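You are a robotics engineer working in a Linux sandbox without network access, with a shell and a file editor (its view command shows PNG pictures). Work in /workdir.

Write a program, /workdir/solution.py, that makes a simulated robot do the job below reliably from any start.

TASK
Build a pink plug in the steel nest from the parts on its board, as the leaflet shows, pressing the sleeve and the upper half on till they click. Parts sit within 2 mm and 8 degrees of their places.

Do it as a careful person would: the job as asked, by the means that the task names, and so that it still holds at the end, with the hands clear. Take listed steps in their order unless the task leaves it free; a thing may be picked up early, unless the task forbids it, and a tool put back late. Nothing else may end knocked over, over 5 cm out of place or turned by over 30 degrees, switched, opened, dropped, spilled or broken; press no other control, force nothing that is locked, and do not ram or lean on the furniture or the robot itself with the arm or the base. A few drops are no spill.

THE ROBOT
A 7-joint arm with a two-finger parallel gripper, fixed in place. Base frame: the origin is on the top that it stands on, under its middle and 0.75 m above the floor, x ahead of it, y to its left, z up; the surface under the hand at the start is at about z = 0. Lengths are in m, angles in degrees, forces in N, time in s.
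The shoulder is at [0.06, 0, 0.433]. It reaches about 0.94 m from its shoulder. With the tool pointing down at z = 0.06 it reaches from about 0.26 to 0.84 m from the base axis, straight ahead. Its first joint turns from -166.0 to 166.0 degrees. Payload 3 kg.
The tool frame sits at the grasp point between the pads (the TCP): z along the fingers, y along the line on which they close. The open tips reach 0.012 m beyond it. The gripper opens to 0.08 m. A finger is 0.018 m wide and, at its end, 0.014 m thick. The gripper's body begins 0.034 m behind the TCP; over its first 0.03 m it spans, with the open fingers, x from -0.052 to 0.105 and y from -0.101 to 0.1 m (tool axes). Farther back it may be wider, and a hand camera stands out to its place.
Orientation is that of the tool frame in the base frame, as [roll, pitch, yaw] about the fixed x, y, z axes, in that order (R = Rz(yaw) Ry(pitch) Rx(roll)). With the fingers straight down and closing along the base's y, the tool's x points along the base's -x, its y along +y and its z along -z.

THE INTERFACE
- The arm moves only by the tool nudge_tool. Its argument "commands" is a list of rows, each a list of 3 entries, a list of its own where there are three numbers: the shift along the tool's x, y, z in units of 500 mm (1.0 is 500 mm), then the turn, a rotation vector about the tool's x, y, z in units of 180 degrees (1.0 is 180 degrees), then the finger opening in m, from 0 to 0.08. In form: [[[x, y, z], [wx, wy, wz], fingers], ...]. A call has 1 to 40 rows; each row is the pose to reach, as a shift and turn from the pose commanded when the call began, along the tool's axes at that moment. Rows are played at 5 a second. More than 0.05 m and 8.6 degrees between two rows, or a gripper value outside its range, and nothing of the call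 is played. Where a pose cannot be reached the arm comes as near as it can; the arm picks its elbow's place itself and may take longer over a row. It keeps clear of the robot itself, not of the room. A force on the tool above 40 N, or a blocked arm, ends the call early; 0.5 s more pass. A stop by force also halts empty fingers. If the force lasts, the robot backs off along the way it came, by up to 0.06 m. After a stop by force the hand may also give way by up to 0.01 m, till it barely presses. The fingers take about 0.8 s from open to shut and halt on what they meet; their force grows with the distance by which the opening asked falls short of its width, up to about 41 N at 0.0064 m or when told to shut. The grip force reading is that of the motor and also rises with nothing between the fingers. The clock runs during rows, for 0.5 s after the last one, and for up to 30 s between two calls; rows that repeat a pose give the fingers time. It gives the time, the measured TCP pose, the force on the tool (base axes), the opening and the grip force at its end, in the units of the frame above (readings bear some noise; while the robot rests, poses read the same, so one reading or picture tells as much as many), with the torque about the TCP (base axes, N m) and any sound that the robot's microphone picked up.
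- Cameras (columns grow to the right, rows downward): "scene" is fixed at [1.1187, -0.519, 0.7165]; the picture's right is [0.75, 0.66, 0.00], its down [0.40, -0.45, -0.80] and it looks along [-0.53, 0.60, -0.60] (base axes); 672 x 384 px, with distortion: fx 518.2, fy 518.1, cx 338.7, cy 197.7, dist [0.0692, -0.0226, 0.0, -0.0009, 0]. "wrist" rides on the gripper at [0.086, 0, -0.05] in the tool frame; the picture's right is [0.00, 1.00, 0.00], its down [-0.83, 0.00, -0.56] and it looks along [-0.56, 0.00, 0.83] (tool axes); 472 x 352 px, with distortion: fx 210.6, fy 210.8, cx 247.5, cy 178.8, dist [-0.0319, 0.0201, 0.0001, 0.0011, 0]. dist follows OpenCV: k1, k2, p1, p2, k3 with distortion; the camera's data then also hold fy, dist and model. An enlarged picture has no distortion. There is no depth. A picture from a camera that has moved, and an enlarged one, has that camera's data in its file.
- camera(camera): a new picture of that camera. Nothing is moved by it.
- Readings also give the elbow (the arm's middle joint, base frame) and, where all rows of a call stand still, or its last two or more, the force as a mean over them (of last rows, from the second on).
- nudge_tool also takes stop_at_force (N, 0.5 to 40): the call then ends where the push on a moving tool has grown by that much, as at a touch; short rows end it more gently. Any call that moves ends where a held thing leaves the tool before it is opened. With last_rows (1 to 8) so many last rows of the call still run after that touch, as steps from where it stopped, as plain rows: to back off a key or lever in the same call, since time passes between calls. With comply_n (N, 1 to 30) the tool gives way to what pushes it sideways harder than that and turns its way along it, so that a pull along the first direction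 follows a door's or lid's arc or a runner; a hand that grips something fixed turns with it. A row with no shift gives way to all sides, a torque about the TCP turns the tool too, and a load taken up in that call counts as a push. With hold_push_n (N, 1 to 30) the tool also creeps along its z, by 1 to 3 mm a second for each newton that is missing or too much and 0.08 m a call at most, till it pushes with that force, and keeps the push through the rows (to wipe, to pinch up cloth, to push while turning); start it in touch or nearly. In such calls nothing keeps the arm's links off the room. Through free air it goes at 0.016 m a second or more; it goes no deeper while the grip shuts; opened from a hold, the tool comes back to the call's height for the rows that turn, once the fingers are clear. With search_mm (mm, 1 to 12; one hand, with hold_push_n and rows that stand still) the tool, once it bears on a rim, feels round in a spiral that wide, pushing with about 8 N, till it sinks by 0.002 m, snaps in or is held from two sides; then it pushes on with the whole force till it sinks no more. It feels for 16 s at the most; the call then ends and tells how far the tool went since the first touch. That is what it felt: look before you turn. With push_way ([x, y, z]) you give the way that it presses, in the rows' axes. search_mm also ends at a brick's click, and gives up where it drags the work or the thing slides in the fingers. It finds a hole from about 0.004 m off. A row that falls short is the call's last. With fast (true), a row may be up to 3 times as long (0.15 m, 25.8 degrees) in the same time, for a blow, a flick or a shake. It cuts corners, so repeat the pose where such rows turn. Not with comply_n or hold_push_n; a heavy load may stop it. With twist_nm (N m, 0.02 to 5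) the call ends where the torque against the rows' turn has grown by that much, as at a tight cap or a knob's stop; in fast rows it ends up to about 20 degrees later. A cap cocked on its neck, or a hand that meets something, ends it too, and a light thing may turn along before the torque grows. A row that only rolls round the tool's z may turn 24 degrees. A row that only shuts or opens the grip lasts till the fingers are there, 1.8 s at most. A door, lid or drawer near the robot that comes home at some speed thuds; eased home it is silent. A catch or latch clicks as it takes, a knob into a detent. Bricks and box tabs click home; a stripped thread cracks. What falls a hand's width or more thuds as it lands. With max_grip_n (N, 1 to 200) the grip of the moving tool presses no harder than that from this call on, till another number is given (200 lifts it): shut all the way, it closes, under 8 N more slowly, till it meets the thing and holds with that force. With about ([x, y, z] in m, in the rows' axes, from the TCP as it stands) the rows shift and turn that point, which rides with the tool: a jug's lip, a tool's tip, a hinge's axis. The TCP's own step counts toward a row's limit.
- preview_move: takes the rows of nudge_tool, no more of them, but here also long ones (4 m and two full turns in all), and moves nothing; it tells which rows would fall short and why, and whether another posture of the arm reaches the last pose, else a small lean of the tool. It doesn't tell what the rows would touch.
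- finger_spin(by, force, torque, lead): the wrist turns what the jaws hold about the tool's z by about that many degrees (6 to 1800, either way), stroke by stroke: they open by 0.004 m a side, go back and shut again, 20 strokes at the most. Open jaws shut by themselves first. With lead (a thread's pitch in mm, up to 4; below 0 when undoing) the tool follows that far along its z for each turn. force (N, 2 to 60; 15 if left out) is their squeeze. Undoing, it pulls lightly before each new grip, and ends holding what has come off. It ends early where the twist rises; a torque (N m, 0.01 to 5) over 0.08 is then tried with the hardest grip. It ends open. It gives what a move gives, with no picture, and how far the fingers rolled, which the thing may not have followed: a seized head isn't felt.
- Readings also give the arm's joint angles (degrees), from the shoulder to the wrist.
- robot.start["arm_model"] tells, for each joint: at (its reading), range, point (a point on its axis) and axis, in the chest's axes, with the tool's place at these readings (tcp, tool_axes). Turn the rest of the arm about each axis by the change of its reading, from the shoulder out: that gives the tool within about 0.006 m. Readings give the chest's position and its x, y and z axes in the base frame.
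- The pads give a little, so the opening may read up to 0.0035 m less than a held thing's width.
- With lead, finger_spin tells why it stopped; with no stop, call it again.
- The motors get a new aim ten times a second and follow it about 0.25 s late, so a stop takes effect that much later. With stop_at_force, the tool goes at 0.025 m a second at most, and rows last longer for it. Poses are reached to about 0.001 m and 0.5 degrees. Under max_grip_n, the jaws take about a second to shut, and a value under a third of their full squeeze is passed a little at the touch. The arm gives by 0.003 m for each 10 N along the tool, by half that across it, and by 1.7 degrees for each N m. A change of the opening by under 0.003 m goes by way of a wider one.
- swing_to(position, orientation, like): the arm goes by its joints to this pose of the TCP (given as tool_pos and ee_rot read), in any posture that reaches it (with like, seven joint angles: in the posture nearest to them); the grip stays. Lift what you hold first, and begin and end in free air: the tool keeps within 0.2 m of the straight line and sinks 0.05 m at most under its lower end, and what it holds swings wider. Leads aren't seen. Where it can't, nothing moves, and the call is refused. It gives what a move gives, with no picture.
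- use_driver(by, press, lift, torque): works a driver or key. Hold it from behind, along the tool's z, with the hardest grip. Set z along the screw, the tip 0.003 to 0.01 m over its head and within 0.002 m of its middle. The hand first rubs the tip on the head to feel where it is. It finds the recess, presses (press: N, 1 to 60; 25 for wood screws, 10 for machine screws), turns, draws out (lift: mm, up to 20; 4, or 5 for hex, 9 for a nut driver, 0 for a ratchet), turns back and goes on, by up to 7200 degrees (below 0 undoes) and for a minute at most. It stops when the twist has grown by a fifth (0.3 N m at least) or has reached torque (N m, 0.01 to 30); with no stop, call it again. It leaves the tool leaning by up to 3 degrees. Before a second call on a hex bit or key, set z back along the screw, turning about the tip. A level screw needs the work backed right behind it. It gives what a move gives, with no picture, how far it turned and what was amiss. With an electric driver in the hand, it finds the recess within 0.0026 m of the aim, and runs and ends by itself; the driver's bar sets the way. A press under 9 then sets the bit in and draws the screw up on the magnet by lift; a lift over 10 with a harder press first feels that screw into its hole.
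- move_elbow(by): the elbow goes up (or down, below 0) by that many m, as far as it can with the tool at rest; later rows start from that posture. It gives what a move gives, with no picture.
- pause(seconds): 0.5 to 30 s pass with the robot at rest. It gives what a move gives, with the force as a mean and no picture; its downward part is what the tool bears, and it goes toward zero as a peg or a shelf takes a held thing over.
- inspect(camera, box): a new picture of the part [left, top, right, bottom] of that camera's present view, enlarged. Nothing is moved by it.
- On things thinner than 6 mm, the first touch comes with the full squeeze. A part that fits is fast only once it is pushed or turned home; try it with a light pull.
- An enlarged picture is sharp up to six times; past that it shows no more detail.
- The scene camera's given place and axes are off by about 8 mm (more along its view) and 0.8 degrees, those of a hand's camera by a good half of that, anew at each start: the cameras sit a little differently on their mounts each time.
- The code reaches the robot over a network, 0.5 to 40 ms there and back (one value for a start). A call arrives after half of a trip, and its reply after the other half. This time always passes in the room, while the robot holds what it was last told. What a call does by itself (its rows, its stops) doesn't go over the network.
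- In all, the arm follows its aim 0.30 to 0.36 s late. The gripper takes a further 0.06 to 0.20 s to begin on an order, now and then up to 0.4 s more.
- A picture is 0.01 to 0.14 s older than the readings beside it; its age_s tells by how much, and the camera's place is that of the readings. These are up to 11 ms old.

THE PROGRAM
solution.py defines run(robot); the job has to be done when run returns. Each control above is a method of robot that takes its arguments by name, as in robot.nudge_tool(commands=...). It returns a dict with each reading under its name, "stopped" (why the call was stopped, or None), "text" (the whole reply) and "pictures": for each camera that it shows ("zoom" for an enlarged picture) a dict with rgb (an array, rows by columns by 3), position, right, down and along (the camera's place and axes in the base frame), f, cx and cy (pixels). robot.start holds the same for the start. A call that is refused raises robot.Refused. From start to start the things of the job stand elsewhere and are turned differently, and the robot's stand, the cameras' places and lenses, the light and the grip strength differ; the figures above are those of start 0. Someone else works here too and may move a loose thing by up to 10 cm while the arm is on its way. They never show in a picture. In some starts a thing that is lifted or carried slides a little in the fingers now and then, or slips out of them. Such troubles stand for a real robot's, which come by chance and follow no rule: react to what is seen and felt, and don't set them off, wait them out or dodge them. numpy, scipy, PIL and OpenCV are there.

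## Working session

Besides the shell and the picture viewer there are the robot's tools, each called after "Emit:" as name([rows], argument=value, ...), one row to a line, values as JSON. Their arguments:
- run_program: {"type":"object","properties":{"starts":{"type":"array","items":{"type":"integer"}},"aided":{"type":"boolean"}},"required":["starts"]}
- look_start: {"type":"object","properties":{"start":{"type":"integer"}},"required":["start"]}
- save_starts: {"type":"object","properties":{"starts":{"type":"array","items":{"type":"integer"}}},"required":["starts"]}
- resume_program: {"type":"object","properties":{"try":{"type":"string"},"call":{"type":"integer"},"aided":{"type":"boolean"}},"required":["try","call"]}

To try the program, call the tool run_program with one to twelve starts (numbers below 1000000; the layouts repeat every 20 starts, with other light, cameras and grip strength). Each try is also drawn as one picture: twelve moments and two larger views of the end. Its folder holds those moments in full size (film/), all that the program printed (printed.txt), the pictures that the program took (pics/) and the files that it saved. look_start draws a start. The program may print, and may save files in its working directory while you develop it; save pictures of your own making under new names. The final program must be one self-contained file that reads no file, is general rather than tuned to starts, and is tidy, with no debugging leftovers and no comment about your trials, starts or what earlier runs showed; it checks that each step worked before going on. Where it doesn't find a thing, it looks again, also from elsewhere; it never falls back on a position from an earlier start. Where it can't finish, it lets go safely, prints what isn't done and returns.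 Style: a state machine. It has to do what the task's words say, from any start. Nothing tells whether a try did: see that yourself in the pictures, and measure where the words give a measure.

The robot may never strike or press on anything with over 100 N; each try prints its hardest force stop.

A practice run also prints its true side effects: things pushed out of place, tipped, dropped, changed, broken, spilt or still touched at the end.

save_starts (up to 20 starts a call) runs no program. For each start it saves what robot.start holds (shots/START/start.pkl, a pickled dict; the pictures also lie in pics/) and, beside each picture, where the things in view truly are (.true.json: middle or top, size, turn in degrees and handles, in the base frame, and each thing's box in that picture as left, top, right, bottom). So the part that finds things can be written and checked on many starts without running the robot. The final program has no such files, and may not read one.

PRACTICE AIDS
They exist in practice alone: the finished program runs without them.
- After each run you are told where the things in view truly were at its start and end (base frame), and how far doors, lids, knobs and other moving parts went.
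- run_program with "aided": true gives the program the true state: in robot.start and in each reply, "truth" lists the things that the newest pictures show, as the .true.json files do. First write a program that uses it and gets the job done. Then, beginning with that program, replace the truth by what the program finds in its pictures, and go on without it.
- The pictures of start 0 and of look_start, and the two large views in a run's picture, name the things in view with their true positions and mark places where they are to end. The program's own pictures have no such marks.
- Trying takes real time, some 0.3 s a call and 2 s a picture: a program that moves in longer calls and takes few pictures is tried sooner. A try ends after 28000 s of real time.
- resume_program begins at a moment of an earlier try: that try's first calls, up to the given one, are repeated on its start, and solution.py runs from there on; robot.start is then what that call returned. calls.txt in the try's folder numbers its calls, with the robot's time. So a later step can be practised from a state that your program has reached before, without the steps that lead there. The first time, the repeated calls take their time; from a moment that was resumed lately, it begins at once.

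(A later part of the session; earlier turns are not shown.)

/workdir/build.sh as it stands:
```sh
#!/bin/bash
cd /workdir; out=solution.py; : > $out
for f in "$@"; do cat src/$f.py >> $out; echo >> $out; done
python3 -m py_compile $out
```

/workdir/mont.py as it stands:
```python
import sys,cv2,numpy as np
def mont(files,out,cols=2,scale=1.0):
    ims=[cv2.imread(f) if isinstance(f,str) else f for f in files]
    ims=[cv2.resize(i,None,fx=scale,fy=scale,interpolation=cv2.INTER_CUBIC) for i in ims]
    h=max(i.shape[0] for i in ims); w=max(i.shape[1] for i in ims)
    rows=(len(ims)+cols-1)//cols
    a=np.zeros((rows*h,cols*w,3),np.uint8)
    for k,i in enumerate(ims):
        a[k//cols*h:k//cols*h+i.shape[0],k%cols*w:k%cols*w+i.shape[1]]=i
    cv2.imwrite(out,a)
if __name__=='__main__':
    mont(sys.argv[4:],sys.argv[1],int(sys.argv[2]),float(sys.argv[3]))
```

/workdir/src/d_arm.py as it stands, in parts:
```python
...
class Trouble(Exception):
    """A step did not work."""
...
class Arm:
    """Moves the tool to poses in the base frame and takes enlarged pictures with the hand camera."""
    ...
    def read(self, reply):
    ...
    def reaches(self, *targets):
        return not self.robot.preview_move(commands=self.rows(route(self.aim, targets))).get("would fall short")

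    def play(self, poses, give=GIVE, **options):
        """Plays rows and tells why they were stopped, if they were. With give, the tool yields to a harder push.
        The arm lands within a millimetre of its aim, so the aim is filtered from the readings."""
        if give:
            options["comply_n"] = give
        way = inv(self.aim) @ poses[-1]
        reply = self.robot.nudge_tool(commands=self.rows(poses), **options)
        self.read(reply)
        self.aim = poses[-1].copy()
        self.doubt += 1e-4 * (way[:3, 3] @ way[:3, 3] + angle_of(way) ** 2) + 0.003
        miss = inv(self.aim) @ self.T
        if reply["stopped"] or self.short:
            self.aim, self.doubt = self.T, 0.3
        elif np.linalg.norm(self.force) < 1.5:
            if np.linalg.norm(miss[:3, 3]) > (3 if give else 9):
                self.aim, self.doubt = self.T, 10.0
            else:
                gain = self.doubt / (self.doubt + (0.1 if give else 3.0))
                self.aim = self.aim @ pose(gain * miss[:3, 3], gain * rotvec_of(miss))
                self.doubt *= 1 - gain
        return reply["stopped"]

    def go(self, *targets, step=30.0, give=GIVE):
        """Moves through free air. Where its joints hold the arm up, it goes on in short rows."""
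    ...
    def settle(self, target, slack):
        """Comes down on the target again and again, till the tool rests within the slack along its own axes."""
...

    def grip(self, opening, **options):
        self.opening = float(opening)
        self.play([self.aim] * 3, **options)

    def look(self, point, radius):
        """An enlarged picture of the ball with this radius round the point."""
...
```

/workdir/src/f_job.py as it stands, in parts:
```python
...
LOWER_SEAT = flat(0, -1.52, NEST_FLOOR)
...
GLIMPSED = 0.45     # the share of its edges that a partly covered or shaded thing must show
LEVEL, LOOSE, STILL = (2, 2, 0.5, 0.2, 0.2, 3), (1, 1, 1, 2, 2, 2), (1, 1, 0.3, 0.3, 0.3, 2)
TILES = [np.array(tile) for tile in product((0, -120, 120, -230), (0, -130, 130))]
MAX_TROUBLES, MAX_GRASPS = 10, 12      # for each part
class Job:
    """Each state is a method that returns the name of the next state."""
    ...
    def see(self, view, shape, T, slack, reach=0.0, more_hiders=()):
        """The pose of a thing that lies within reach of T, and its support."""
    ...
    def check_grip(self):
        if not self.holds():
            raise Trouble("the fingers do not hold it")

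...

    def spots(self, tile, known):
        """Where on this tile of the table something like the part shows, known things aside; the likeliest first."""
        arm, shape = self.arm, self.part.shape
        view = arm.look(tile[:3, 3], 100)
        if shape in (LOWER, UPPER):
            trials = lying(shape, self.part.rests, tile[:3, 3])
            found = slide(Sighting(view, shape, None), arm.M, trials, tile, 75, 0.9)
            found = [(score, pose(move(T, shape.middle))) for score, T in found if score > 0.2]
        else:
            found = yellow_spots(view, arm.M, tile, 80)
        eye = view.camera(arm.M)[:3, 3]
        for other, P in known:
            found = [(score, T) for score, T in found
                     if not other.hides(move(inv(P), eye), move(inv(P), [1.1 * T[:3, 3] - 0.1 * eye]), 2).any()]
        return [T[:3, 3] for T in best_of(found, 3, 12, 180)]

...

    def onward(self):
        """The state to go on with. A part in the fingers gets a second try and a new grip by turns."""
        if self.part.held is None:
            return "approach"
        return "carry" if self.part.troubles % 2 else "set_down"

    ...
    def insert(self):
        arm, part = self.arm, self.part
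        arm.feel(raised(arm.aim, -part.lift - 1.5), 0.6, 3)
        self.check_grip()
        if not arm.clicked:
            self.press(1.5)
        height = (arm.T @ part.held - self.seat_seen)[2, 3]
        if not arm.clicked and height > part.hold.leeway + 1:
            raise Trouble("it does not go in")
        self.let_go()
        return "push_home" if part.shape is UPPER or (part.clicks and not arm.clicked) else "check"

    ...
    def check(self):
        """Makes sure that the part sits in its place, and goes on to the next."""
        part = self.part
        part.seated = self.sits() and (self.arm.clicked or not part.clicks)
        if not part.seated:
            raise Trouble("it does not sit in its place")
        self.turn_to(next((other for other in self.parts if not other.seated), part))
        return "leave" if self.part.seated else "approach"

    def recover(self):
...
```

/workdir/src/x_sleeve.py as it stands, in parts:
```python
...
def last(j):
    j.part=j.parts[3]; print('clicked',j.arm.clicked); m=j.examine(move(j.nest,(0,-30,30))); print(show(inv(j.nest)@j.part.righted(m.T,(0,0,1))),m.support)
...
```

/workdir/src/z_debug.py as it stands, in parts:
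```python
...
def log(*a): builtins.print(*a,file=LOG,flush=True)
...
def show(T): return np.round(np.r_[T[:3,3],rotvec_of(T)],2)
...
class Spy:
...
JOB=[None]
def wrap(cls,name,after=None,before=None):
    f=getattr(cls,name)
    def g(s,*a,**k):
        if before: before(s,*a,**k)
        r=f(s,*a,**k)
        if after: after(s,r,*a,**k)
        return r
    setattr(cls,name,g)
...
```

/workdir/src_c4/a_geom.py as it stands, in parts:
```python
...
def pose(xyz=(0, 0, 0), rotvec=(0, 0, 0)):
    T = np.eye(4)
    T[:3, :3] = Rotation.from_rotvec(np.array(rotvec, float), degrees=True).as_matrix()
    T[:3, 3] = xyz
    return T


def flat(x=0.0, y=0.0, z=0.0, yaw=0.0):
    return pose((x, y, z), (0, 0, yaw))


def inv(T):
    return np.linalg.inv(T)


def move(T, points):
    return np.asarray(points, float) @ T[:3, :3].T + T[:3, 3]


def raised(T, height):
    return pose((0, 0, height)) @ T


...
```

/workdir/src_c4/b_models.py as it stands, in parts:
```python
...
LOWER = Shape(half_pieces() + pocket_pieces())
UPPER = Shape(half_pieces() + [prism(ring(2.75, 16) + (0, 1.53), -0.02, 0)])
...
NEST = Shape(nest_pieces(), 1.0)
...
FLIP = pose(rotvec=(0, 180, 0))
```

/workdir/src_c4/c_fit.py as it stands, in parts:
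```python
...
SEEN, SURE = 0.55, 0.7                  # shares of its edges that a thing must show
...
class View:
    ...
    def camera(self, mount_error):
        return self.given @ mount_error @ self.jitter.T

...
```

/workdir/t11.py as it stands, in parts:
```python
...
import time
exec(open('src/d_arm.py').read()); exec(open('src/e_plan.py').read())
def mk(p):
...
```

```bash
cd /workdir && cp -r src src_c5 && python3 - <<'E'
p='src/f_job.py'; s=open(p).read()
s=s.replace('''    def spots(self, tile, known):''','''    def follow_lower(self):
        """Measures anew where the lower half lies in the nest, which leaves it some play."""
        view = self.arm.look(self.lower.T[:3, 3], 40)
        nest, nest_support = self.see(view, NEST, self.nest, STILL, 3)
        T, support = self.see(view, LOWER, nest @ LOWER_SEAT, FLUSH, 2)
        if min(nest_support, support) > SEEN:
            shift = self.nest @ inv(nest) @ T @ inv(self.lower.T)
            for part in self.parts:
                part.T = shift @ part.T if part.seated else part.T

    def spots(self, tile, known):''')
s=s.replace('''LEVEL, LOOSE, STILL = (2, 2, 0.5, 0.2, 0.2, 3), (1, 1, 1, 2, 2, 2), (1, 1, 0.3, 0.3, 0.3, 2)
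''','''LEVEL, LOOSE = (2, 2, 0.5, 0.2, 0.2, 3), (1, 1, 1, 2, 2, 2)     # slacks of guesses
STILL, FLUSH = (1, 1, 0.3, 0.3, 0.3, 2), (1, 1, 0, 0, 0, 2)
''')
s=s.replace('''        return "leave" if self.part.seated else "approach"
''','''        if self.part.seated:
            return "leave"
        self.follow_lower()
        return "approach"
''')
s=s.replace('''        height = (arm.T @ part.held - self.seat_seen)[2, 3]
        if not arm.clicked and height > part.hold.leeway + 1:
            raise Trouble("it does not go in")
''','''        for sway in (0.6, 1.2, 1.8):
            if not self.is_in():
                arm.wiggle(sway * self.seat_seen[:3, 0])
        if not self.is_in():
            raise Trouble("it does not go in")
''')
s=s.replace('''    def onward(self):''','''    def is_in(self):
        """Tells whether the held part has clicked, or is deep enough to be let go."""
        self.check_grip()
        return self.arm.clicked or (self.arm.T @ self.part.held - self.seat_seen)[2, 3] < self.part.hold.leeway + 1

    def onward(self):''')
open(p,'w').write(s)
p='src/d_arm.py'; s=open(p).read()
s=s.replace('''        if reply["stopped"] or self.short:
''','''        if reply["stopped"] or self.short or "hold_push_n" in options:
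''')
s=s.replace('''    def grip(self, opening, **options):''','''    def wiggle(self, sway):
        """Rubs to and fro by this vector, with a light push."""
        self.play([pose(np.sin(phase) * sway) @ self.aim for phase in np.linspace(0, 2 * np.pi, 17)], hold_push_n=3)

    def grip(self, opening, **options):''')
open(p,'w').write(s)
E
cat > src/x_off.py <<'E'
_insert=Job.insert
OFFD=set()
def insert(j):
    a,part=j.arm,j.part
    if part.name not in OFFD and part.shape is UPPER:
        OFFD.add(part.name)
        rng=np.random.default_rng(int(j.robot.start['pictures']['scene']['rgb'].sum())%100000)
        d=rng.choice([-1.2,-0.8,0.8,1.2])
        a.settle(pose(d*j.nest[:3,0])@a.T,(0.3,0.3,0.7))
        log('OFFSET',d,show(inv(j.seat_seen)@a.T@part.held))
    return _insert(j)
Job.insert=insert
wrap(Arm,'wiggle',lambda a,r,s:log('    wiggle',show(inv(JOB[0].seat_seen)@a.T@JOB[0].part.held),a.force,a.clicked,a.robot.last['text'][:0]),lambda a,s:log('    before',show(inv(JOB[0].seat_seen)@a.T@JOB[0].part.held),a.force))
wrap(Job,'follow_lower',lambda j,r:log('    follow',show(inv(j.nest)@j.lower.T)))
E
./build.sh a_geom b_models c_fit d_arm e_plan f_job z_debug x_off
```

```text
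(no output)
```

Emit:
run_program(starts=[48,51,52,87,112,123,132,68])

```text
start 48: the program ran to its end; ended at 234 s after 195 calls; force stops 0; side effects: none; picture: runs/033_start48/film.png
truly, at the start (base frame, m): lower plug half middle [0.345, 0.044, 0.023], turned 0.0 degrees; terminal pin middle [0.556, 0.036, 0.024], turned 0.0 degrees; terminal pin middle [0.598, 0.036, 0.024], turned 0.0 degrees; cord sleeve middle [0.575, 0.105, 0.024], turned 0.0 degrees; upper plug half middle [0.345, 0.109, 0.023], turned 0.0 degrees; steel plug nest middle [0.46, 0.07, 0.027], turned 0.0 degrees; plug work board middle [0.46, 0.07, 0.011], turned 0.0 degrees
truly, at the end (base frame, m): lower plug half middle [0.46, 0.068, 0.035], turned 0.0 degrees; terminal pin middle [0.467, 0.091, 0.038], turned 0.0 degrees; terminal pin middle [0.454, 0.091, 0.038], turned 0.0 degrees; cord sleeve middle [0.461, 0.039, 0.039], turned 0.0 degrees; upper plug half middle [0.46, 0.068, 0.043], turned 0.0 degrees; steel plug nest middle [0.46, 0.07, 0.027], turned 0.0 degrees; plug work board middle [0.46, 0.07, 0.011], turned 0.0 degrees; plug pin middle [0.484, 0.386, 0.002], turned -122.0 degrees; plug pin middle [0.468, 0.396, 0.002], turned 81.0 degrees; yellow screwdriver middle [0.395, 0.404, 0.008], turned 4.0 degrees; socket box middle [0.642, 0.4, 0.019], turned 28.0 degrees; plug leaflet middle [0.861, 0.117, 0.133], turned 9.0 degrees; plug cover middle [0.544, 0.449, 0.004], turned 150.0 degrees; pink plug body middle [0.522, 0.472, 0.004], turned -22.0 degrees
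truly, parts that move: carton lock tab turns from 0 (shut) to 120 (open) degrees: 165 at the start, 165 to 165 on the way, 165 at the end; wide carton flap turns from 0 (shut) to 120 (open) degrees: 214 at the start, 214 to 214 on the way, 214 at the end

start 51: the program ran to its end; ended at 251 s after 343 calls; force stops 1, the hardest at 40 N; side effects: none; picture: runs/033_start51/film.png
truly, at the start (base frame, m): lower plug half middle [0.169, -0.178, 0.023], turned -45.0 degrees; terminal pin middle [0.312, -0.333, 0.024], turned -45.0 degrees; terminal pin middle [0.342, -0.362, 0.024], turned -45.0 degrees; cord sleeve middle [0.375, -0.297, 0.024], turned -45.0 degrees; upper plug half middle [0.215, -0.132, 0.023], turned -45.0 degrees; plug leaflet middle [0.592, -0.486, 0.133], turned -49.0 degrees; steel plug nest middle [0.269, -0.24, 0.027], turned -45.0 degrees; plug work board middle [0.269, -0.24, 0.011], turned -45.0 degrees; socket box middle [0.631, -0.135, 0.019], turned -16.0 degrees
truly, at the end (base frame, m): lower plug half middle [0.268, -0.241, 0.035], turned -45.0 degrees; terminal pin middle [0.289, -0.23, 0.038], turned -45.0 degrees; terminal pin middle [0.28, -0.221, 0.038], turned -45.0 degrees; cord sleeve middle [0.247, -0.262, 0.039], turned -45.0 degrees; upper plug half middle [0.215, -0.132, 0.023], turned -45.0 degrees; steel plug nest middle [0.269, -0.24, 0.027], turned -45.0 degrees; plug work board middle [0.269, -0.24, 0.011], turned -45.0 degrees; stripped lead end middle [0.467, -0.033, 0.003], turned -30.0 degrees; yellow screwdriver middle [0.459, 0.042, 0.008], turned -41.0 degrees; plug pin middle [0.509, -0.034, 0.002], turned -167.0 degrees; plug pin middle [0.505, -0.015, 0.002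], turned 36.0 degrees; socket box middle [0.631, -0.135, 0.019], turned -16.0 degrees; carton lock tab middle [0.461, 0.208, 0.053], turned to 165.0 degrees (shut 0.0, open 120.0); wide carton flap middle [0.353, 0.285, 0.091], turned to 214.0 degrees (shut 0.0, open 120.0)
truly, parts that move: carton lock tab turns from 0 (shut) to 120 (open) degrees: 165 at the start, 165 to 165 on the way, 165 at the end; wide carton flap turns from 0 (shut) to 120 (open) degrees: 214 at the start, 214 to 214 on the way, 214 at the end
upper half, approach: stopped in row 2: the force on the tool passed its limit at 40 N (the readings are from after the stop); the commanded pose is now the measured one
upper half, recover: stopped in row 2: the arm was blocked (arm near the robot's body); the commanded pose is now the measured one
upper half, recover: stopped in row 2: the arm was blocked (arm near the robot's body); the commanded pose is now the measured one
upper half, recover: stopped in row 2: the arm was blocked (arm near the robot's body); the commanded pose is now the measured one
upper half, recover: stopped in row 2: the arm was blocked (arm near the robot's body); the commanded pose is now the measured one
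upper half, recover: stopped in row 2: the arm was blocked (arm near the robot's body); the commanded pose is now the measured one
upper half, recover: stopped in row 2: the arm was blocked (arm near the robot's body); the commanded pose is now the measured one
upper half, recover: stopped in row 2: the arm was blocked (arm near the robot's body); the commanded pose is now the measured one
upper half, recover: stopped in row 1: the arm was blocked (arm near the robot's body); the commanded pose is now the measured one
upper half, recover: stopped in row 1: the arm was blocked (arm near the robot's body); the commanded pose is now the measured one
upper half, recover: stopped in row 1: the arm was blocked (arm near the robot's body); the commanded pose is now the measured one
Not in place: upper half

start 52: the program ran to its end; ended at 347 s after 285 calls; force stops 0; side effects: none; picture: runs/033_start52/film.png
truly, at the start (base frame, m): lower plug half middle [0.213, 0.275, 0.023], turned 45.0 degrees; terminal pin middle [0.368, 0.418, 0.024], turned 45.0 degrees; terminal pin middle [0.398, 0.448, 0.024], turned 45.0 degrees; cord sleeve middle [0.333, 0.48, 0.024], turned 45.0 degrees; upper plug half middle [0.167, 0.321, 0.023], turned 45.0 degrees; steel plug nest middle [0.276, 0.375, 0.027], turned 45.0 degrees; plug work board middle [0.276, 0.375, 0.011], turned 45.0 degrees; stripped lead end middle [0.069, 0.573, 0.003], turned 60.0 degrees; white wire middle [0.063, 0.596, 0.003], turned to -0.0 degrees (shut -90.0, open 90.0); plug pin middle [0.07, 0.615, 0.002], turned -77.0 degrees; plug pin middle [0.051, 0.611, 0.002], turned 126.0 degrees; case screw middle [0.097, 0.676, 0.002], turned -175.0 degrees; socket box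 middle [0.171, 0.737, 0.019], turned 73.0 degrees; plug cover middle [0.067, 0.702, 0.004], turned -165.0 degrees
truly, at the end (base frame, m): lower plug half middle [0.277, 0.375, 0.035], turned 45.0 degrees; terminal pin middle [0.266, 0.396, 0.038], turned 47.0 degrees; terminal pin middle [0.257, 0.387, 0.038], turned 44.0 degrees; cord sleeve middle [0.298, 0.355, 0.039], turned 44.0 degrees; upper plug half middle [0.277, 0.375, 0.043], turned 45.0 degrees; steel plug nest middle [0.276, 0.376, 0.027], turned 45.0 degrees; plug work board middle [0.276, 0.375, 0.011], turned 45.0 degrees; plug pin middle [0.07, 0.615, 0.002], turned -77.0 degrees; plug pin middle [0.051, 0.611, 0.002], turned 126.0 degrees; yellow screwdriver middle [-0.006, 0.565, 0.008], turned 49.0 degrees; socket box middle [0.171, 0.737, 0.019], turned 73.0 degrees; plug leaflet middle [0.568, 0.651, 0.133], turned 52.0 degrees; plug cover middle [0.067, 0.702, 0.004], turned -165.0 degrees; pink plug body middle [0.036, 0.703, 0.004], turned 23.0 degrees
truly, parts that move: white wire turns from -90 (shut) to 90 (open) degrees: -0 at the start, -0 to -0 on the way, -0 at the end; carton lock tab turns from 0 (shut) to 120 (open) degrees: 165 at the start, 165 to 165 on the way, 165 at the end; wide carton flap turns from 0 (shut) to 120 (open) degrees: 214 at the start, 214 to 214 on the way, 214 at the end
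sleeve, check: it does not sit in its place
upper half, insert: it does not go in

start 87: the program ran to its end; ended at 362 s after 276 calls; force stops 0; side effects: none; picture: runs/033_start87/film.png
truly, at the start (base frame, m): lower plug half middle [0.345, 0.044, 0.023], turned 0.0 degrees; terminal pin middle [0.556, 0.036, 0.024], turned 0.0 degrees; terminal pin middle [0.598, 0.036, 0.024], turned 0.0 degrees; cord sleeve middle [0.575, 0.105, 0.024], turned 0.0 degrees; upper plug half middle [0.345, 0.109, 0.023], turned 0.0 degrees; steel plug nest middle [0.46, 0.07, 0.027], turned 0.0 degrees; plug work board middle [0.46, 0.07, 0.011], turned 0.0 degrees
truly, at the end (base frame, m): lower plug half middle [0.461, 0.069, 0.035], turned -1.0 degrees; terminal pin middle [0.467, 0.091, 0.038], turned -1.0 degrees; terminal pin middle [0.454, 0.091, 0.038], turned -1.0 degrees; cord sleeve middle [0.46, 0.039, 0.039], turned -2.0 degrees; upper plug half middle [0.461, 0.069, 0.043], turned 1.0 degrees; steel plug nest middle [0.46, 0.07, 0.027], turned 0.0 degrees; plug work board middle [0.46, 0.07, 0.011], turned 0.0 degrees; plug pin middle [0.484, 0.386, 0.002], turned -122.0 degrees; plug pin middle [0.468, 0.396, 0.002], turned 81.0 degrees; yellow screwdriver middle [0.395, 0.404, 0.008], turned 4.0 degrees; socket box middle [0.642, 0.4, 0.019], turned 28.0 degrees; plug leaflet middle [0.847, 0.197, 0.133], turned 0.0 degrees; plug cover middle [0.544, 0.449, 0.004], turned 150.0 degrees; pink plug body middle [0.522, 0.472, 0.004], turned -22.0 degrees
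truly, parts that move: carton lock tab turns from 0 (shut) to 120 (open) degrees: 165 at the start, 165 to 165 on the way, 165 at the end; wide carton flap turns from 0 (shut) to 120 (open) degrees: 214 at the start, 214 to 214 on the way, 214 at the end
upper half, insert: it does not go in
upper half, insert: it does not go in

start 112: the program ran to its end; ended at 904 s after 508 calls; force stops 0; side effects: none; picture: runs/033_start112/film.png
truly, at the start (base frame, m): lower plug half middle [0.213, 0.275, 0.023], turned 45.0 degrees; terminal pin middle [0.368, 0.418, 0.024], turned 45.0 degrees; terminal pin middle [0.398, 0.448, 0.024], turned 45.0 degrees; cord sleeve middle [0.333, 0.48, 0.024], turned 45.0 degrees; upper plug half middle [0.167, 0.321, 0.023], turned 45.0 degrees; carton lock tab middle [-0.172, 0.567, 0.053], turned to 165.0 degrees (shut 0.0, open 120.0); yellow screwdriver middle [-0.006, 0.565, 0.008], turned 49.0 degrees; narrow carton flap middle [-0.176, 0.658, 0.115], turned to 103.0 degrees (shut 0.0, open 120.0); carton lid middle [-0.304, 0.585, 0.136], turned to 240.1 degrees (shut 0.0, open 150.0); stripped lead end middle [0.069, 0.573, 0.003], turned 60.0 degrees; plug carton middle [-0.248, 0.575, 0.072], turned 77.0 degrees; red wire middle [0.073, 0.596, 0.003], turned to -0.0 degrees (shut -90.0, open 90.0); plug pin middle [0.051, 0.611, 0.002], turned 126.0 degrees; plug pin middle [0.07, 0.615, 0.002], turned -77.0 degrees; case screw middle [0.097, 0.676, 0.002], turned -175.0 degrees; steel plug nest middle [0.276, 0.375, 0.027], turned 45.0 degrees
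truly, at the end (base frame, m): lower plug half middle [0.26, 0.348, 0.031], turned 44.0 degrees; terminal pin middle [0.368, 0.418, 0.024], turned 45.0 degrees; terminal pin middle [0.398, 0.448, 0.024], turned 45.0 degrees; cord sleeve middle [0.333, 0.48, 0.024], turned 45.0 degrees; upper plug half middle [0.167, 0.321, 0.023], turned 45.0 degrees; steel plug nest middle [0.276, 0.375, 0.027], turned 45.0 degrees; plug work board middle [0.276, 0.375, 0.011], turned 45.0 degrees; stripped lead end middle [0.069, 0.573, 0.003], turned 60.0 degrees; red wire middle [0.073, 0.596, 0.003], turned to -0.0 degrees (shut -90.0, open 90.0); plug pin middle [0.07, 0.615, 0.002], turned -77.0 degrees; plug pin middle [0.051, 0.611, 0.002], turned 126.0 degrees; yellow screwdriver middle [-0.006, 0.565, 0.008], turned 49.0 degrees; case screw middle [0.097, 0.676, 0.002], turned -175.0 degrees; socket box middle [0.171, 0.737, 0.019], turned 73.0 degrees; plug cover middle [0.067, 0.702, 0.004], turned -165.0 degrees; plug leaflet middle [0.568, 0.651, 0.133], turned 52.0 degrees
truly, parts that move: carton lock tab turns from 0 (shut) to 120 (open) degrees: 165 at the start, 165 to 165 on the way, 165 at the end; narrow carton flap turns from 0 (shut) to 120 (open) degrees: 103 at the start, 103 to 103 on the way, 103 at the end; carton lid turns from 0 (shut) to 150 (open) degrees: 240.1 at the start, 240.1 to 240.1 on the way, 240.1 at the end; red wire turns from -90 (shut) to 90 (open) degrees: -0 at the start, -0 to -0 on the way, -0 at the end
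lower half, carry: stopped in row 7: the held thing left the tool; the commanded pose is now the measured one
lower half, grasp: a finger met something
lower half, grasp: a finger met something
lower half, grasp: a finger met something
lower half, grasp: a finger met something
lower half, grasp: a finger met something
lower half, grasp: a finger met something
lower half, grasp: a finger met something
lower half, grasp: a finger met something
lower half, grasp: a finger met something
lower half, grasp: a finger met something
Not in place: lower half, first pin, second pin, sleeve, upper half

start 123: the program ran to its end; ended at 218 s after 169 calls; force stops 0; side effects: none; picture: runs/033_start123/film.png
truly, at the start (base frame, m): lower plug half middle [0.239, -0.178, 0.023], turned -45.0 degrees; terminal pin middle [0.383, -0.333, 0.024], turned -45.0 degrees; terminal pin middle [0.413, -0.362, 0.024], turned -45.0 degrees; cord sleeve middle [0.445, -0.297, 0.024], turned -45.0 degrees; upper plug half middle [0.285, -0.132, 0.023], turned -45.0 degrees; steel plug nest middle [0.34, -0.24, 0.027], turned -45.0 degrees; plug work board middle [0.34, -0.24, 0.011], turned -45.0 degrees
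truly, at the end (base frame, m): lower plug half middle [0.339, -0.242, 0.035], turned -45.0 degrees; terminal pin middle [0.359, -0.23, 0.038], turned -45.0 degrees; terminal pin middle [0.35, -0.222, 0.038], turned -45.0 degrees; cord sleeve middle [0.318, -0.262, 0.039], turned -44.0 degrees; upper plug half middle [0.339, -0.242, 0.043], turned -45.0 degrees; steel plug nest middle [0.34, -0.24, 0.027], turned -45.0 degrees; plug work board middle [0.34, -0.24, 0.011], turned -45.0 degrees; plug pin middle [0.58, -0.034, 0.002], turned -167.0 degrees; plug pin middle [0.575, -0.015, 0.002], turned 36.0 degrees; yellow screwdriver middle [0.53, 0.042, 0.008], turned -41.0 degrees; socket box middle [0.702, -0.135, 0.019], turned -16.0 degrees; plug leaflet middle [0.662, -0.471, 0.133], turned -42.0 degrees; plug cover middle [0.667, -0.031, 0.004], turned 105.0 degrees; pink plug body middle [0.668, 0.0, 0.004], turned -67.0 degrees
truly, parts that move: carton lock tab turns from 0 (shut) to 120 (open) degrees: 165 at the start, 165 to 165 on the way, 165 at the end; wide carton flap turns from 0 (shut) to 120 (open) degrees: 214 at the start, 214 to 214 on the way, 214 at the end

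start 132: the program ran to its end; ended at 367 s after 304 calls; force stops 0; side effects: none; picture: runs/033_start132/film.png
truly, at the start (base frame, m): lower plug half middle [0.213, 0.275, 0.023], turned 45.0 degrees; terminal pin middle [0.368, 0.418, 0.024], turned 45.0 degrees; terminal pin middle [0.398, 0.448, 0.024], turned 45.0 degrees; cord sleeve middle [0.333, 0.48, 0.024], turned 45.0 degrees; upper plug half middle [0.167, 0.321, 0.023], turned 45.0 degrees; steel plug nest middle [0.276, 0.375, 0.027], turned 45.0 degrees; plug work board middle [0.276, 0.375, 0.011], turned 45.0 degrees; plug leaflet middle [0.568, 0.651, 0.133], turned 52.0 degrees
truly, at the end (base frame, m): lower plug half middle [0.277, 0.375, 0.035], turned 45.0 degrees; terminal pin middle [0.265, 0.395, 0.038], turned 45.0 degrees; terminal pin middle [0.257, 0.386, 0.038], turned 46.0 degrees; cord sleeve middle [0.297, 0.354, 0.039], turned 44.0 degrees; upper plug half middle [0.277, 0.375, 0.043], turned 46.0 degrees; steel plug nest middle [0.276, 0.375, 0.027], turned 45.0 degrees; plug work board middle [0.276, 0.375, 0.011], turned 45.0 degrees; stripped lead end middle [0.069, 0.573, 0.003], turned 60.0 degrees; white wire root middle [0.069, 0.585, 0.003], turned to -0.0 degrees (shut -90.0, open 90.0); red wire middle [0.073, 0.596, 0.003], turned to -0.0 degrees (shut -90.0, open 90.0); white wire middle [0.063, 0.596, 0.003], turned to -0.0 degrees (shut -90.0, open 90.0); plug pin middle [0.07, 0.615, 0.002], turned -77.0 degrees; plug pin middle [0.051, 0.611, 0.002], turned 126.0 degrees; yellow screwdriver middle [-0.006, 0.565, 0.008], turned 49.0 degrees; case screw middle [0.097, 0.676, 0.002], turned -175.0 degrees; socket box middle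 [0.171, 0.737, 0.019], turned 73.0 degrees
truly, parts that move: white wire root turns from -90 (shut) to 90 (open) degrees: -0 at the start, -0 to -0 on the way, -0 at the end; red wire turns from -90 (shut) to 90 (open) degrees: -0 at the start, -0 to -0 on the way, -0 at the end; white wire turns from -90 (shut) to 90 (open) degrees: -0 at the start, -0 to -0 on the way, -0 at the end
upper half, insert: it does not go in

start 68: the program ran to its end; ended at 3138 s after 1826 calls; force stops 0; side effects: none; picture: runs/033_start68/film.png
truly, at the start (base frame, m): lower plug half middle [0.345, 0.044, 0.023], turned 0.0 degrees; terminal pin middle [0.556, 0.036, 0.024], turned 0.0 degrees; terminal pin middle [0.598, 0.036, 0.024], turned 0.0 degrees; cord sleeve middle [0.575, 0.105, 0.024], turned 0.0 degrees; upper plug half middle [0.345, 0.109, 0.023], turned 0.0 degrees; steel plug nest middle [0.46, 0.07, 0.027], turned 0.0 degrees; plug work board middle [0.46, 0.07, 0.011], turned 0.0 degrees
truly, at the end (base frame, m): lower plug half middle [0.461, 0.067, 0.035], turned 0.0 degrees; terminal pin middle [0.467, 0.089, 0.038], turned 1.0 degrees; terminal pin middle [0.454, 0.089, 0.038], turned -1.0 degrees; cord sleeve middle [0.46, 0.037, 0.039], turned -1.0 degrees; upper plug half middle [0.345, 0.107, 0.023], turned 0.0 degrees; steel plug nest middle [0.461, 0.068, 0.027], turned 0.0 degrees; plug work board middle [0.461, 0.068, 0.011], turned 0.0 degrees; plug pin middle [0.484, 0.386, 0.002], turned -122.0 degrees; plug pin middle [0.468, 0.396, 0.002], turned 81.0 degrees; yellow screwdriver middle [0.395, 0.404, 0.008], turned 4.0 degrees; socket box middle [0.642, 0.4, 0.019], turned 28.0 degrees
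truly, parts that move: wide carton flap turns from 0 (shut) to 120 (open) degrees: 214 at the start, 214 to 214 on the way, 214 at the end; narrow carton flap turns from 0 (shut) to 120 (open) degrees: 103 at the start, 103 to 103 on the way, 103 at the end; red wire root turns from -90 (shut) to 90 (open) degrees: -0 at the start, -0 to -0 on the way, -0 at the end; white wire root turns from -90 (shut) to 90 (open) degrees: -0 at the start, -0 to -0 on the way, -0 at the end; red wire turns from -90 (shut) to 90 (open) degrees: -0 at the start, -0 to -0 on the way, -0 at the end; white wire turns from -90 (shut) to 90 (open) degrees: -0 at the start, -0 to -0 on the way, -0 at the end; terminal screw turns from 720 (shut) to 0 (open) degrees: 720 at the start, 720 to 720 on the way, 720 at the end
upper half, insert: it does not go in
upper half, insert: it does not go in
upper half, insert: it does not go in
upper half, insert: it does not go in
upper half, insert: it does not go in
upper half, insert: it does not go in
second pin, review: it is no longer in its place
second pin, grasp: the fingers do not hold it
second pin, grasp: the fingers do not hold it
second pin, grasp: the hand cannot get at it
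second pin, grasp: a finger met something
second pin, grasp: the hand cannot get at it
second pin, grasp: the fingers do not hold it
second pin, grasp: the fingers do not hold it
second pin, grasp: the fingers do not hold it
second pin, grasp: the hand cannot get at it
second pin, grasp: the arm fell short
Not in place: second pin, upper half
```

```bash
cd /workdir && for s in 48 52 87 123 132 68; do echo == $s; grep follow runs/033_start$s/log.txt | head -4 | tail -1;  awk '/^align \[upper/{f=1} f' runs/033_start$s/log.txt | grep -E "OFFSET|before|wiggle|call [0-9]+ [0-9.]+ F|let go|!!|^insert" | cut -c1-150 | head -16; done
```

```text
== 48
    follow [ 0.61 -1.77 21.75  0.   -0.    0.05]
OFFSET 0.8 [-0.61  0.37 -8.5  -0.11 -0.06 -0.15]
insert [upper half] call 175 t 204.1 cpu 13
      call 176 207.5 F [-0.9, -0.4, -1.4] z 0.0544 gap 0.0273 None stopped in row 15: the force on the tool changed by as much 
    let go at [  0.54  -2.44  38.83  -0.34 179.97   0.16] vs seat [-0.01 -0.25 -1.2  -0.11 -0.06 -0.15] [-0.74  0.35  2.65] False
      call 185 221.7 F [-0.3, -0.2, 0.0] z 0.06 gap 0.0 snap stopped in row 12: the force on the tool changed by as much 
      call 187 224.2 F [-0.5, -0.37, 3.09] z 0.0594 gap 0.0 None 
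      call 188 225.5 F [-1.66, -0.42, 5.68] z 0.0593 gap 0.0 None 
      call 189 226.7 F [-0.7, 0.27, 7.9] z 0.0593 gap 0.0 None 
      call 190 228.0 F [-2.94, -0.78, 11.25] z 0.0592 gap 0.0 None 
== 52
    follow [ 0.43 -1.16 21.75 -0.    0.   -0.47]
OFFSET -1.2 [ 1.22 -0.02 -8.64 -0.06  0.16  0.09]
insert [upper half] call 251 t 286.1 cpu 18
      call 252 288.8 F [-0.6, -0.1, 0.4] z 0.0573 gap 0.0274 None stopped in row 11: the force on the tool changed by as much 
      call 253 290.1 F [-0.12, -0.48, 2.51] z 0.0572 gap 0.0274 None 
    before [ 0.59  0.02 -4.64  0.04  0.16  0.09] [-0.12 -0.48  2.51]
      call 254 294.2 F [0.1, -0.6, 3.4] z 0.0571 gap 0.0274 None 
    wiggle [ 0.3   0.02 -4.54  0.04  0.16  0.09] [ 0.1 -0.6  3.4] False 
    before [ 0.3   0.02 -4.54  0.04  0.16  0.09] [ 0.1 -0.6  3.4]
      call 255 298.3 F [-0.7, -1.5, 2.3] z 0.0571 gap 0.0274 None 
    wiggle [ 0.02  0.02 -4.54  0.04  0.16  0.09] [-0.7 -1.5  2.3] False 
    before [ 0.02  0.02 -4.54  0.04  0.16  0.09] [-0.7 -1.5  2.3]
    wiggle [ 0.58  0.02 -4.64  0.04  0.16 -0.01] [ 0.6 -0.3  1.6] False 
!! upper half, insert: it does not go in
insert [upper half] call 264 t 308.6 cpu 19
      call 265 312.0 F [0.7, -0.6, 0.7] z 0.0557 gap 0.0274 None stopped in row 13: the force on the tool changed by as much 
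      call 266 313.3 F [0.08, -0.34, 2.69] z 0.0555 gap 0.0274 None 
== 87
    follow [ 0.41 -1.07 21.75  0.   -0.   -0.16]
OFFSET 1.2 [-1.36  0.28 -7.87  0.3  -0.2   0.01]
insert [upper half] call 176 t 208.4 cpu 13
      call 177 210.6 F [-0.2, 0.5, 0.4] z 0.0571 gap 0.027 None stopped in row 8: the force on the tool changed by as much a
    before [-1.55  0.37 -4.78  0.4  -0.2   0.11] [-0.42 -0.21  2.87]
    wiggle [-1.85  0.28 -4.87  0.3  -0.2   0.01] [0.1 0.3 1.1] False 
    before [-1.85  0.28 -4.87  0.3  -0.2   0.01] [0.1 0.3 1.1]
      call 180 219.9 F [0.4, 0.2, 3.1] z 0.057 gap 0.027 None 
    wiggle [-1.66  0.27 -4.78  0.4  -0.3   0.01] [0.4 0.2 3.1] False 
    before [-1.66  0.27 -4.78  0.4  -0.3   0.01] [0.4 0.2 3.1]
      call 181 223.9 F [1.1, 0.1, 3.1] z 0.0569 gap 0.027 None 
    wiggle [-1.57  0.07 -4.68  0.4  -0.3   0.01] [1.1 0.1 3.1] False 
!! upper half, insert: it does not go in
insert [upper half] call 189 t 230.1 cpu 14
      call 190 232.6 F [0.5, 0.3, 0.9] z 0.0572 gap 0.027 None stopped in row 9: the force on the tool changed by as much a
      call 191 233.9 F [-0.42, -0.13, 2.76] z 0.0571 gap 0.027 None 
    before [-0.12  0.24 -4.89  0.1  -0.04  0.04] [-0.42 -0.13  2.76]
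== 123
    follow [ 0.14 -1.53 21.75  0.    0.   -0.11]
OFFSET -0.8 [ 0.82 -0.24 -8.1   0.18  0.05 -0.04]
insert [upper half] call 147 t 176.5 cpu 12
      call 148 178.8 F [1.4, 0.3, 0.2] z 0.057 gap 0.0273 None stopped in row 9: the force on the tool changed by as much a
      call 149 180.1 F [-0.32, 0.37, 2.59] z 0.0569 gap 0.0273 None 
    before [ 0.4   0.03 -4.81  0.28  0.05 -0.04] [-0.32  0.37  2.59]
      call 150 184.2 F [0.3, 0.7, 2.9] z 0.0569 gap 0.0273 None 
    wiggle [ 0.33  0.1  -4.81  0.28  0.05 -0.04] [0.3 0.7 2.9] False 
    before [ 0.33  0.1  -4.81  0.28  0.05 -0.04] [0.3 0.7 2.9]
      call 151 188.3 F [-0.8, -0.4, 3.3] z 0.0568 gap 0.0273 None 
    wiggle [-0.03  0.03 -4.71  0.28  0.05 -0.04] [-0.8 -0.4  3.3] False 
    before [-0.03  0.03 -4.71  0.28  0.05 -0.04] [-0.8 -0.4  3.3]
    wiggle [ 0.54 -0.39 -1.5   0.18  0.05 -0.04] [ 0.1 -0.1  1.7] False 
    let go at [  -0.53   -1.97   39.21   -0.16 -179.95    0.3 ] vs seat [ 0.54 -0.39 -1.5   0.18  0.05 -0.04] [ 0.1 -0.1  1.7] False
      call 159 204.7 F [-0.19, 0.4, 2.58] z 0.0594 gap 0.0001 snap stopped in row 12: the force on the tool changed by as much 
      call 160 206.0 F [-0.04, -0.29, 1.98] z 0.0593 gap 0.0001 None 
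      call 161 207.2 F [-0.65, 0.26, 3.35] z 0.0593 gap 0.0001 None 
== 132
    follow [ 0.12 -1.38 21.75 -0.    0.    0.48]
OFFSET -0.8 [ 1.17  0.18 -8.14  0.21  0.18  0.02]
insert [upper half] call 259 t 295.1 cpu 30
      call 260 297.7 F [0.6, 0.2, 1.3] z 0.057 gap 0.0272 None stopped in row 11: the force on the tool changed by as much 
    before [ 0.53 -0.06 -4.05  0.31  0.18  0.02] [-0.37 -0.57  2.85]
    wiggle [ 0.38  0.08 -3.95  0.31  0.18  0.02] [-0.3 -0.3  2.5] False 
    before [ 0.38  0.08 -3.95  0.31  0.18  0.02] [-0.3 -0.3  2.5]
      call 263 307.1 F [0.0, 1.1, 3.2] z 0.0553 gap 0.0272 None 
    wiggle [ 0.65  0.1  -2.43  0.11  0.08  0.02] [0.  1.1 3.2] False 
    before [ 0.65  0.1  -2.43  0.11  0.08  0.02] [0.  1.1 3.2]
    wiggle [ 0.6   0.02 -2.54  0.21  0.18  0.02] [0.  0.8 1.9] False 
!! upper half, insert: it does not go in
insert [upper half] call 285 t 332.1 cpu 32
      call 286 335.4 F [0.3, -0.8, 2.2] z 0.0556 gap 0.0272 None stopped in row 13: the force on the tool changed by as much 
    before [-0.2   0.24 -2.91 -0.22 -0.22  0.03] [ 0.3 -0.8  2.2]
    wiggle [-0.56  0.45 -2.41 -0.22 -0.22  0.03] [ 0.7 -0.3  2.3] False 
    before [-0.56  0.45 -2.41 -0.22 -0.22  0.03] [ 0.7 -0.3  2.3]
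== 68
    follow [ 0.67 -1.67 21.75 -0.   -0.    0.24]
OFFSET 0.8 [-1.02 -0.11 -8.21 -0.11 -0.03 -0.22]
insert [upper half] call 198 t 240.8 cpu 14
      call 199 243.1 F [0.4, 0.0, 0.7] z 0.0574 gap 0.0272 None stopped in row 9: the force on the tool changed by as much a
      call 200 244.3 F [-0.2, 0.14, 2.58] z 0.0573 gap 0.0272 None 
    before [-1.32 -0.23 -4.32 -0.01 -0.03 -0.22] [-0.2   0.14  2.58]
      call 201 248.4 F [-0.8, -0.3, 2.9] z 0.0573 gap 0.0272 None 
    wiggle [-1.52 -0.13 -4.32 -0.01 -0.03 -0.22] [-0.8 -0.3  2.9] False 
    before [-1.52 -0.13 -4.32 -0.01 -0.03 -0.22] [-0.8 -0.3  2.9]
      call 202 252.4 F [-0.4, 0.0, 3.4] z 0.0573 gap 0.0272 None 
    wiggle [-1.73 -0.03 -4.32 -0.01 -0.03 -0.32] [-0.4  0.   3.4] False 
    before [-1.73 -0.03 -4.32 -0.01 -0.03 -0.32] [-0.4  0.   3.4]
      call 203 256.5 F [-1.5, 0.5, 2.8] z 0.0573 gap 0.0272 None 
    wiggle [-1.83 -0.22 -4.31 -0.11 -0.03 -0.32] [-1.5  0.5  2.8] False 
!! upper half, insert: it does not go in
insert [upper half] call 237 t 295.3 cpu 16
      call 238 297.6 F [0.2, -0.2, 0.7] z 0.0572 gap 0.0272 None stopped in row 9: the force on the tool changed by as much a
```

```bash
cd /workdir && sed -n 174,184p runs/033_start87/calls.txt | cut -c1-150; cat src/x_board.py; head -40 src/x_under.py; grep -A3 -n "^align \[upper" runs/033_start87/log.txt | head -30 | cut -c1-170; grep mount runs/033_start87/log.txt
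```

```text
174 205.5 s nudge_tool
175 207.0 s nudge_tool
176 208.4 s nudge_tool
177 210.6 s nudge_tool
178 211.8 s nudge_tool
179 215.8 s nudge_tool
180 219.9 s nudge_tool
181 223.9 s nudge_tool
182 225.6 s nudge_tool
183 226.8 s nudge_tool
184 226.9 s inspect
def board_pics(j):
    a=j.arm; out=[]
    a.opening=80
    for name,p,r in (('low',(-115,-26,5),32),('up',(-115,38,5),32),('pin',(96,-35,5),22),('slv',(115,34,5),22),('c1',(52,42,5),35),('c2',(-52,-42,5),35),('all',(-85,0,0),95),('all2',(85,0,0),95)):
        for k,(yaw,back) in enumerate(((0,76),(0,0),(90,0))):
            if yaw and p[0]>60: q=(60,p[1]-10,0)
            else: q=p
            G=j.nest@flat(q[0],q[1],110 if r>50 else 70,yaw)@flat(back*(r<50))@FLIP
            if yaw==0 and (inv(j.nest)@G)[0,3]>135: G=j.nest@flat(135,q[1],70)@FLIP
            a.go(G); v=a.look(move(j.nest,p),r)
            out.append((name,k,(v.rgb*255).astype(np.uint8),inv(j.nest)@v.camera(a.M),v.focal,v.centre))
    pickle.dump(out,open('board.pkl','wb'))
EXTRA.append(board_pics)
import pickle,builtins
LOG=open('log.txt','w')
say=builtins.print
def print(*a): say(*a,file=LOG,flush=True)
NAMES=('lower plug half','terminal pin','cord sleeve','upper plug half','steel plug nest','plug work board')
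class Spy:
    def __init__(s,r): s.r=r; s.start=r.start; s.Refused=r.Refused; s.n=0; s.known={}; s.see(r.start,'start')
    def see(s,rep,name):
        for t in rep.get('truth',[]):
            if t['name'] in NAMES:
                key=(t['name'],tuple(t['centre']),t['yaw'],t['tilt'])
                if key not in s.known: s.known[key]=1; print('   TRUTH',s.n,rep.get('t'),key)
        if rep.get('stopped') and 'as much as was asked' not in rep['stopped']: print('   STOP',s.n,rep['stopped'])
    def __getattr__(s,name):
        def f(**k):
            rep=getattr(s.r,name)(**k); s.n+=1; s.see(rep,name); return rep
        return f
np.set_printoptions(suppress=True,linewidth=200)
def show(T): return np.round(np.r_[T[:3,3],rotvec_of(T)],2)
N=[0]
def overlay(name,sights,mount,scale=2):
    v=sights[0].view
    im=cv2.resize((v.rgb[:,:,::-1]*255).astype(np.uint8),None,fx=scale,fy=scale,interpolation=cv2.INTER_CUBIC)
    for s in sights:
        s.select(mount)
        if len(s.point)<5: continue
        uv=v.pixels(move(s.frame(mount)@s.guess.T,s.point))
        off,w,_,_=s.measure(mount,0.15)
        for p,k in zip(uv,w):
            cv2.circle(im,tuple(((p+0.5)*scale*16-8).astype(int)),18,(0,255,0) if k>0.15 else (255,0,0),-1,cv2.LINE_AA,4)
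    N[0]+=1
    cv2.putText(im,f'{N[0]} {name}',(5,25),0,0.8,(0,0,255),2)
    cv2.imwrite(f'o{N[0]:03d}_{name}.jpg',im)
DOWN=FLIP
def finger_poses(gap): return [flat(0,s*gap/2,0,90-90*s) for s in (1,-1)]
def facing(T,shape,eye):
    c=move(T,shape.middle); z=unit(eye-c); x=unit(np.cross(z,(0.3,0.9,0.1)))
    P=pose(c); P[:3,:3]=np.c_[x,np.cross(z,x),z]; return P
def level(T,shape): return pose(move(T,shape.middle))
def spun(T,shape,yaws):
135:align [upper half] call 170 t 201.0 cpu 13
136-    held 63 [-0.   -0.08 -0.08  0.16 -0.03  0.05] 0.77 bite 2.59 gap 27.0 vs seat [ 0.19 -0.16 -7.97  0.42 -0.25 -0.04]
137-    see 64 nest [-0.12 -0.34 -0.05  0.03  0.03  0.07] 0.89
138-    settle 4 [-0.2  0.1  0.2]
--
155:align [upper half] call 187 t 228.6 cpu 14
156-    held 67 [ 0.   -0.04 -0.04  0.04 -0.04 -0.  ] 0.77 bite 2.64 gap 27.0 vs seat [-0.01  0.33 -8.24  0.13 -0.06  0.02]
157-    see 68 nest [ 0.3   0.03 -0.08  0.03  0.05 -0.03] 0.91
158-insert [upper half] call 189 t 230.1 cpu 14
--
193:align [upper half] call 246 t 315.8 cpu 27
194-    held 81 [ 0.   -0.42  1.4  -0.4  -0.01 -0.04] 0.72 bite 0.96 gap 27.2 vs seat [ 0.22 -0.67 -6.66 -0.27 -0.39 -0.33]
195-    see 82 nest [ 0.17 -0.11 -0.15  0.02  0.05  0.01] 0.89
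196-    settle 2 [-0.24 -0.21 -0.33]
    mount [ 1.63 -2.91 -3.77 -0.16  0.22 -0.24] nest [460.81  69.47   9.17  -0.05  -0.06  -0.04]
```

```bash
cd /workdir && cat > src/x_stuck.py <<'E'
def run(robot):
    r=Spy(robot)
    robot.start['pictures']=r.camera(camera='wrist')['pictures']
    a=Arm(r); a.mount.T=pose((1.63,-2.91,-3.77),(-0.16,0.22,-0.24))
    nest=pose((460.81,69.47,9.17),(-0.05,-0.06,-0.04))
    a.opening=0.0
    k=[0]
    def shot(p,rad):
        v=a.look(move(nest,p),rad); k[0]+=1
        cv2.imwrite(f's{k[0]}.png',(v.rgb[:,:,::-1]*255).astype(np.uint8))
    shot((0,-10,33),22)
    a.grip(34); a.go(raised(a.aim,30)); a.opening=80.0
    shot((0,-10,33),25)
    for yaw in (90,0,-90):
        T=nest@flat(0,0,0,yaw)@pose((-20,0,75),(0,-30,0))@FLIP
        for lean in (30,20,0):
            T=nest@flat(0,0,40,yaw)@pose((0,0,0),(0,-lean,0))@pose((-10,0,30))@FLIP
            if a.reaches(T): break
        a.go(raised(a.aim,25)); a.go(raised(T,25)); a.go(T)
        shot((0,0,33),32)
E
./build.sh a_geom b_models c_fit d_arm e_plan f_job z_debug x_stuck
```

```text
(no output)
```

Emit:
resume_program(try="033_start87", call=191)

```text
start 87: the program crashed; ended at 246 s after 18 calls; force stops 0; side effects: none; picture: runs/034_start87/film.png
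truly, at the start (base frame, m): lower plug half middle [0.345, 0.044, 0.023], turned 0.0 degrees; terminal pin middle [0.556, 0.036, 0.024], turned 0.0 degrees; terminal pin middle [0.598, 0.036, 0.024], turned 0.0 degrees; cord sleeve middle [0.575, 0.105, 0.024], turned 0.0 degrees; upper plug half middle [0.345, 0.109, 0.023], turned 0.0 degrees; steel plug nest middle [0.46, 0.07, 0.027], turned 0.0 degrees; plug work board middle [0.46, 0.07, 0.011], turned 0.0 degrees
truly, at the end (base frame, m): lower plug half middle [0.461, 0.069, 0.035], turned 0.0 degrees; terminal pin middle [0.467, 0.091, 0.038], turned -2.0 degrees; terminal pin middle [0.455, 0.092, 0.038], turned -1.0 degrees; cord sleeve middle [0.461, 0.04, 0.039], turned 0.0 degrees; upper plug half middle [0.461, 0.07, 0.047], turned 0.0 degrees; steel plug nest middle [0.46, 0.07, 0.027], turned 0.0 degrees; plug work board middle [0.46, 0.07, 0.011], turned 0.0 degrees; stripped lead end middle [0.454, 0.357, 0.003], turned 15.0 degrees; plug pin middle [0.484, 0.386, 0.002], turned -122.0 degrees; yellow screwdriver middle [0.395, 0.404, 0.008], turned 4.0 degrees; case screw middle [0.547, 0.409, 0.002], turned 140.0 degrees; socket box middle [0.642, 0.4, 0.019], turned 28.0 degrees; plug cover middle [0.544, 0.449, 0.004], turned 150.0 degrees; plug leaflet middle [0.847, 0.197, 0.133], turned 0.0 degrees; pink plug body middle [0.522, 0.472, 0.004], turned -22.0 degrees
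truly, parts that move: carton lock tab turns from 0 (shut) to 120 (open) degrees: 165 at the start, 165 to 165 on the way, 165 at the end; wide carton flap turns from 0 (shut) to 120 (open) degrees: 214 at the start, 214 to 214 on the way, 214 at the end
Traceback (most recent call last):
  File "solution.py", line 1494, in run
    a.go(raised(a.aim,25)); a.go(raised(T,25)); a.go(T)
                            ~~~~^^^^^^^^^^^^^^
  File "solution.py", line 652, in go
    raise Trouble(stopped or "the arm fell short")
<run_path>.Trouble: the arm fell short
```

```bash
cd /workdir && ls runs/034_start87; python3 mont.py v.png 2 1.0 runs/034_start87/s*.png
```

```text
calls.txt
film
film.png
log.txt
pics
printed.txt
s1.png
s2.png
s3.png
solution.py
```

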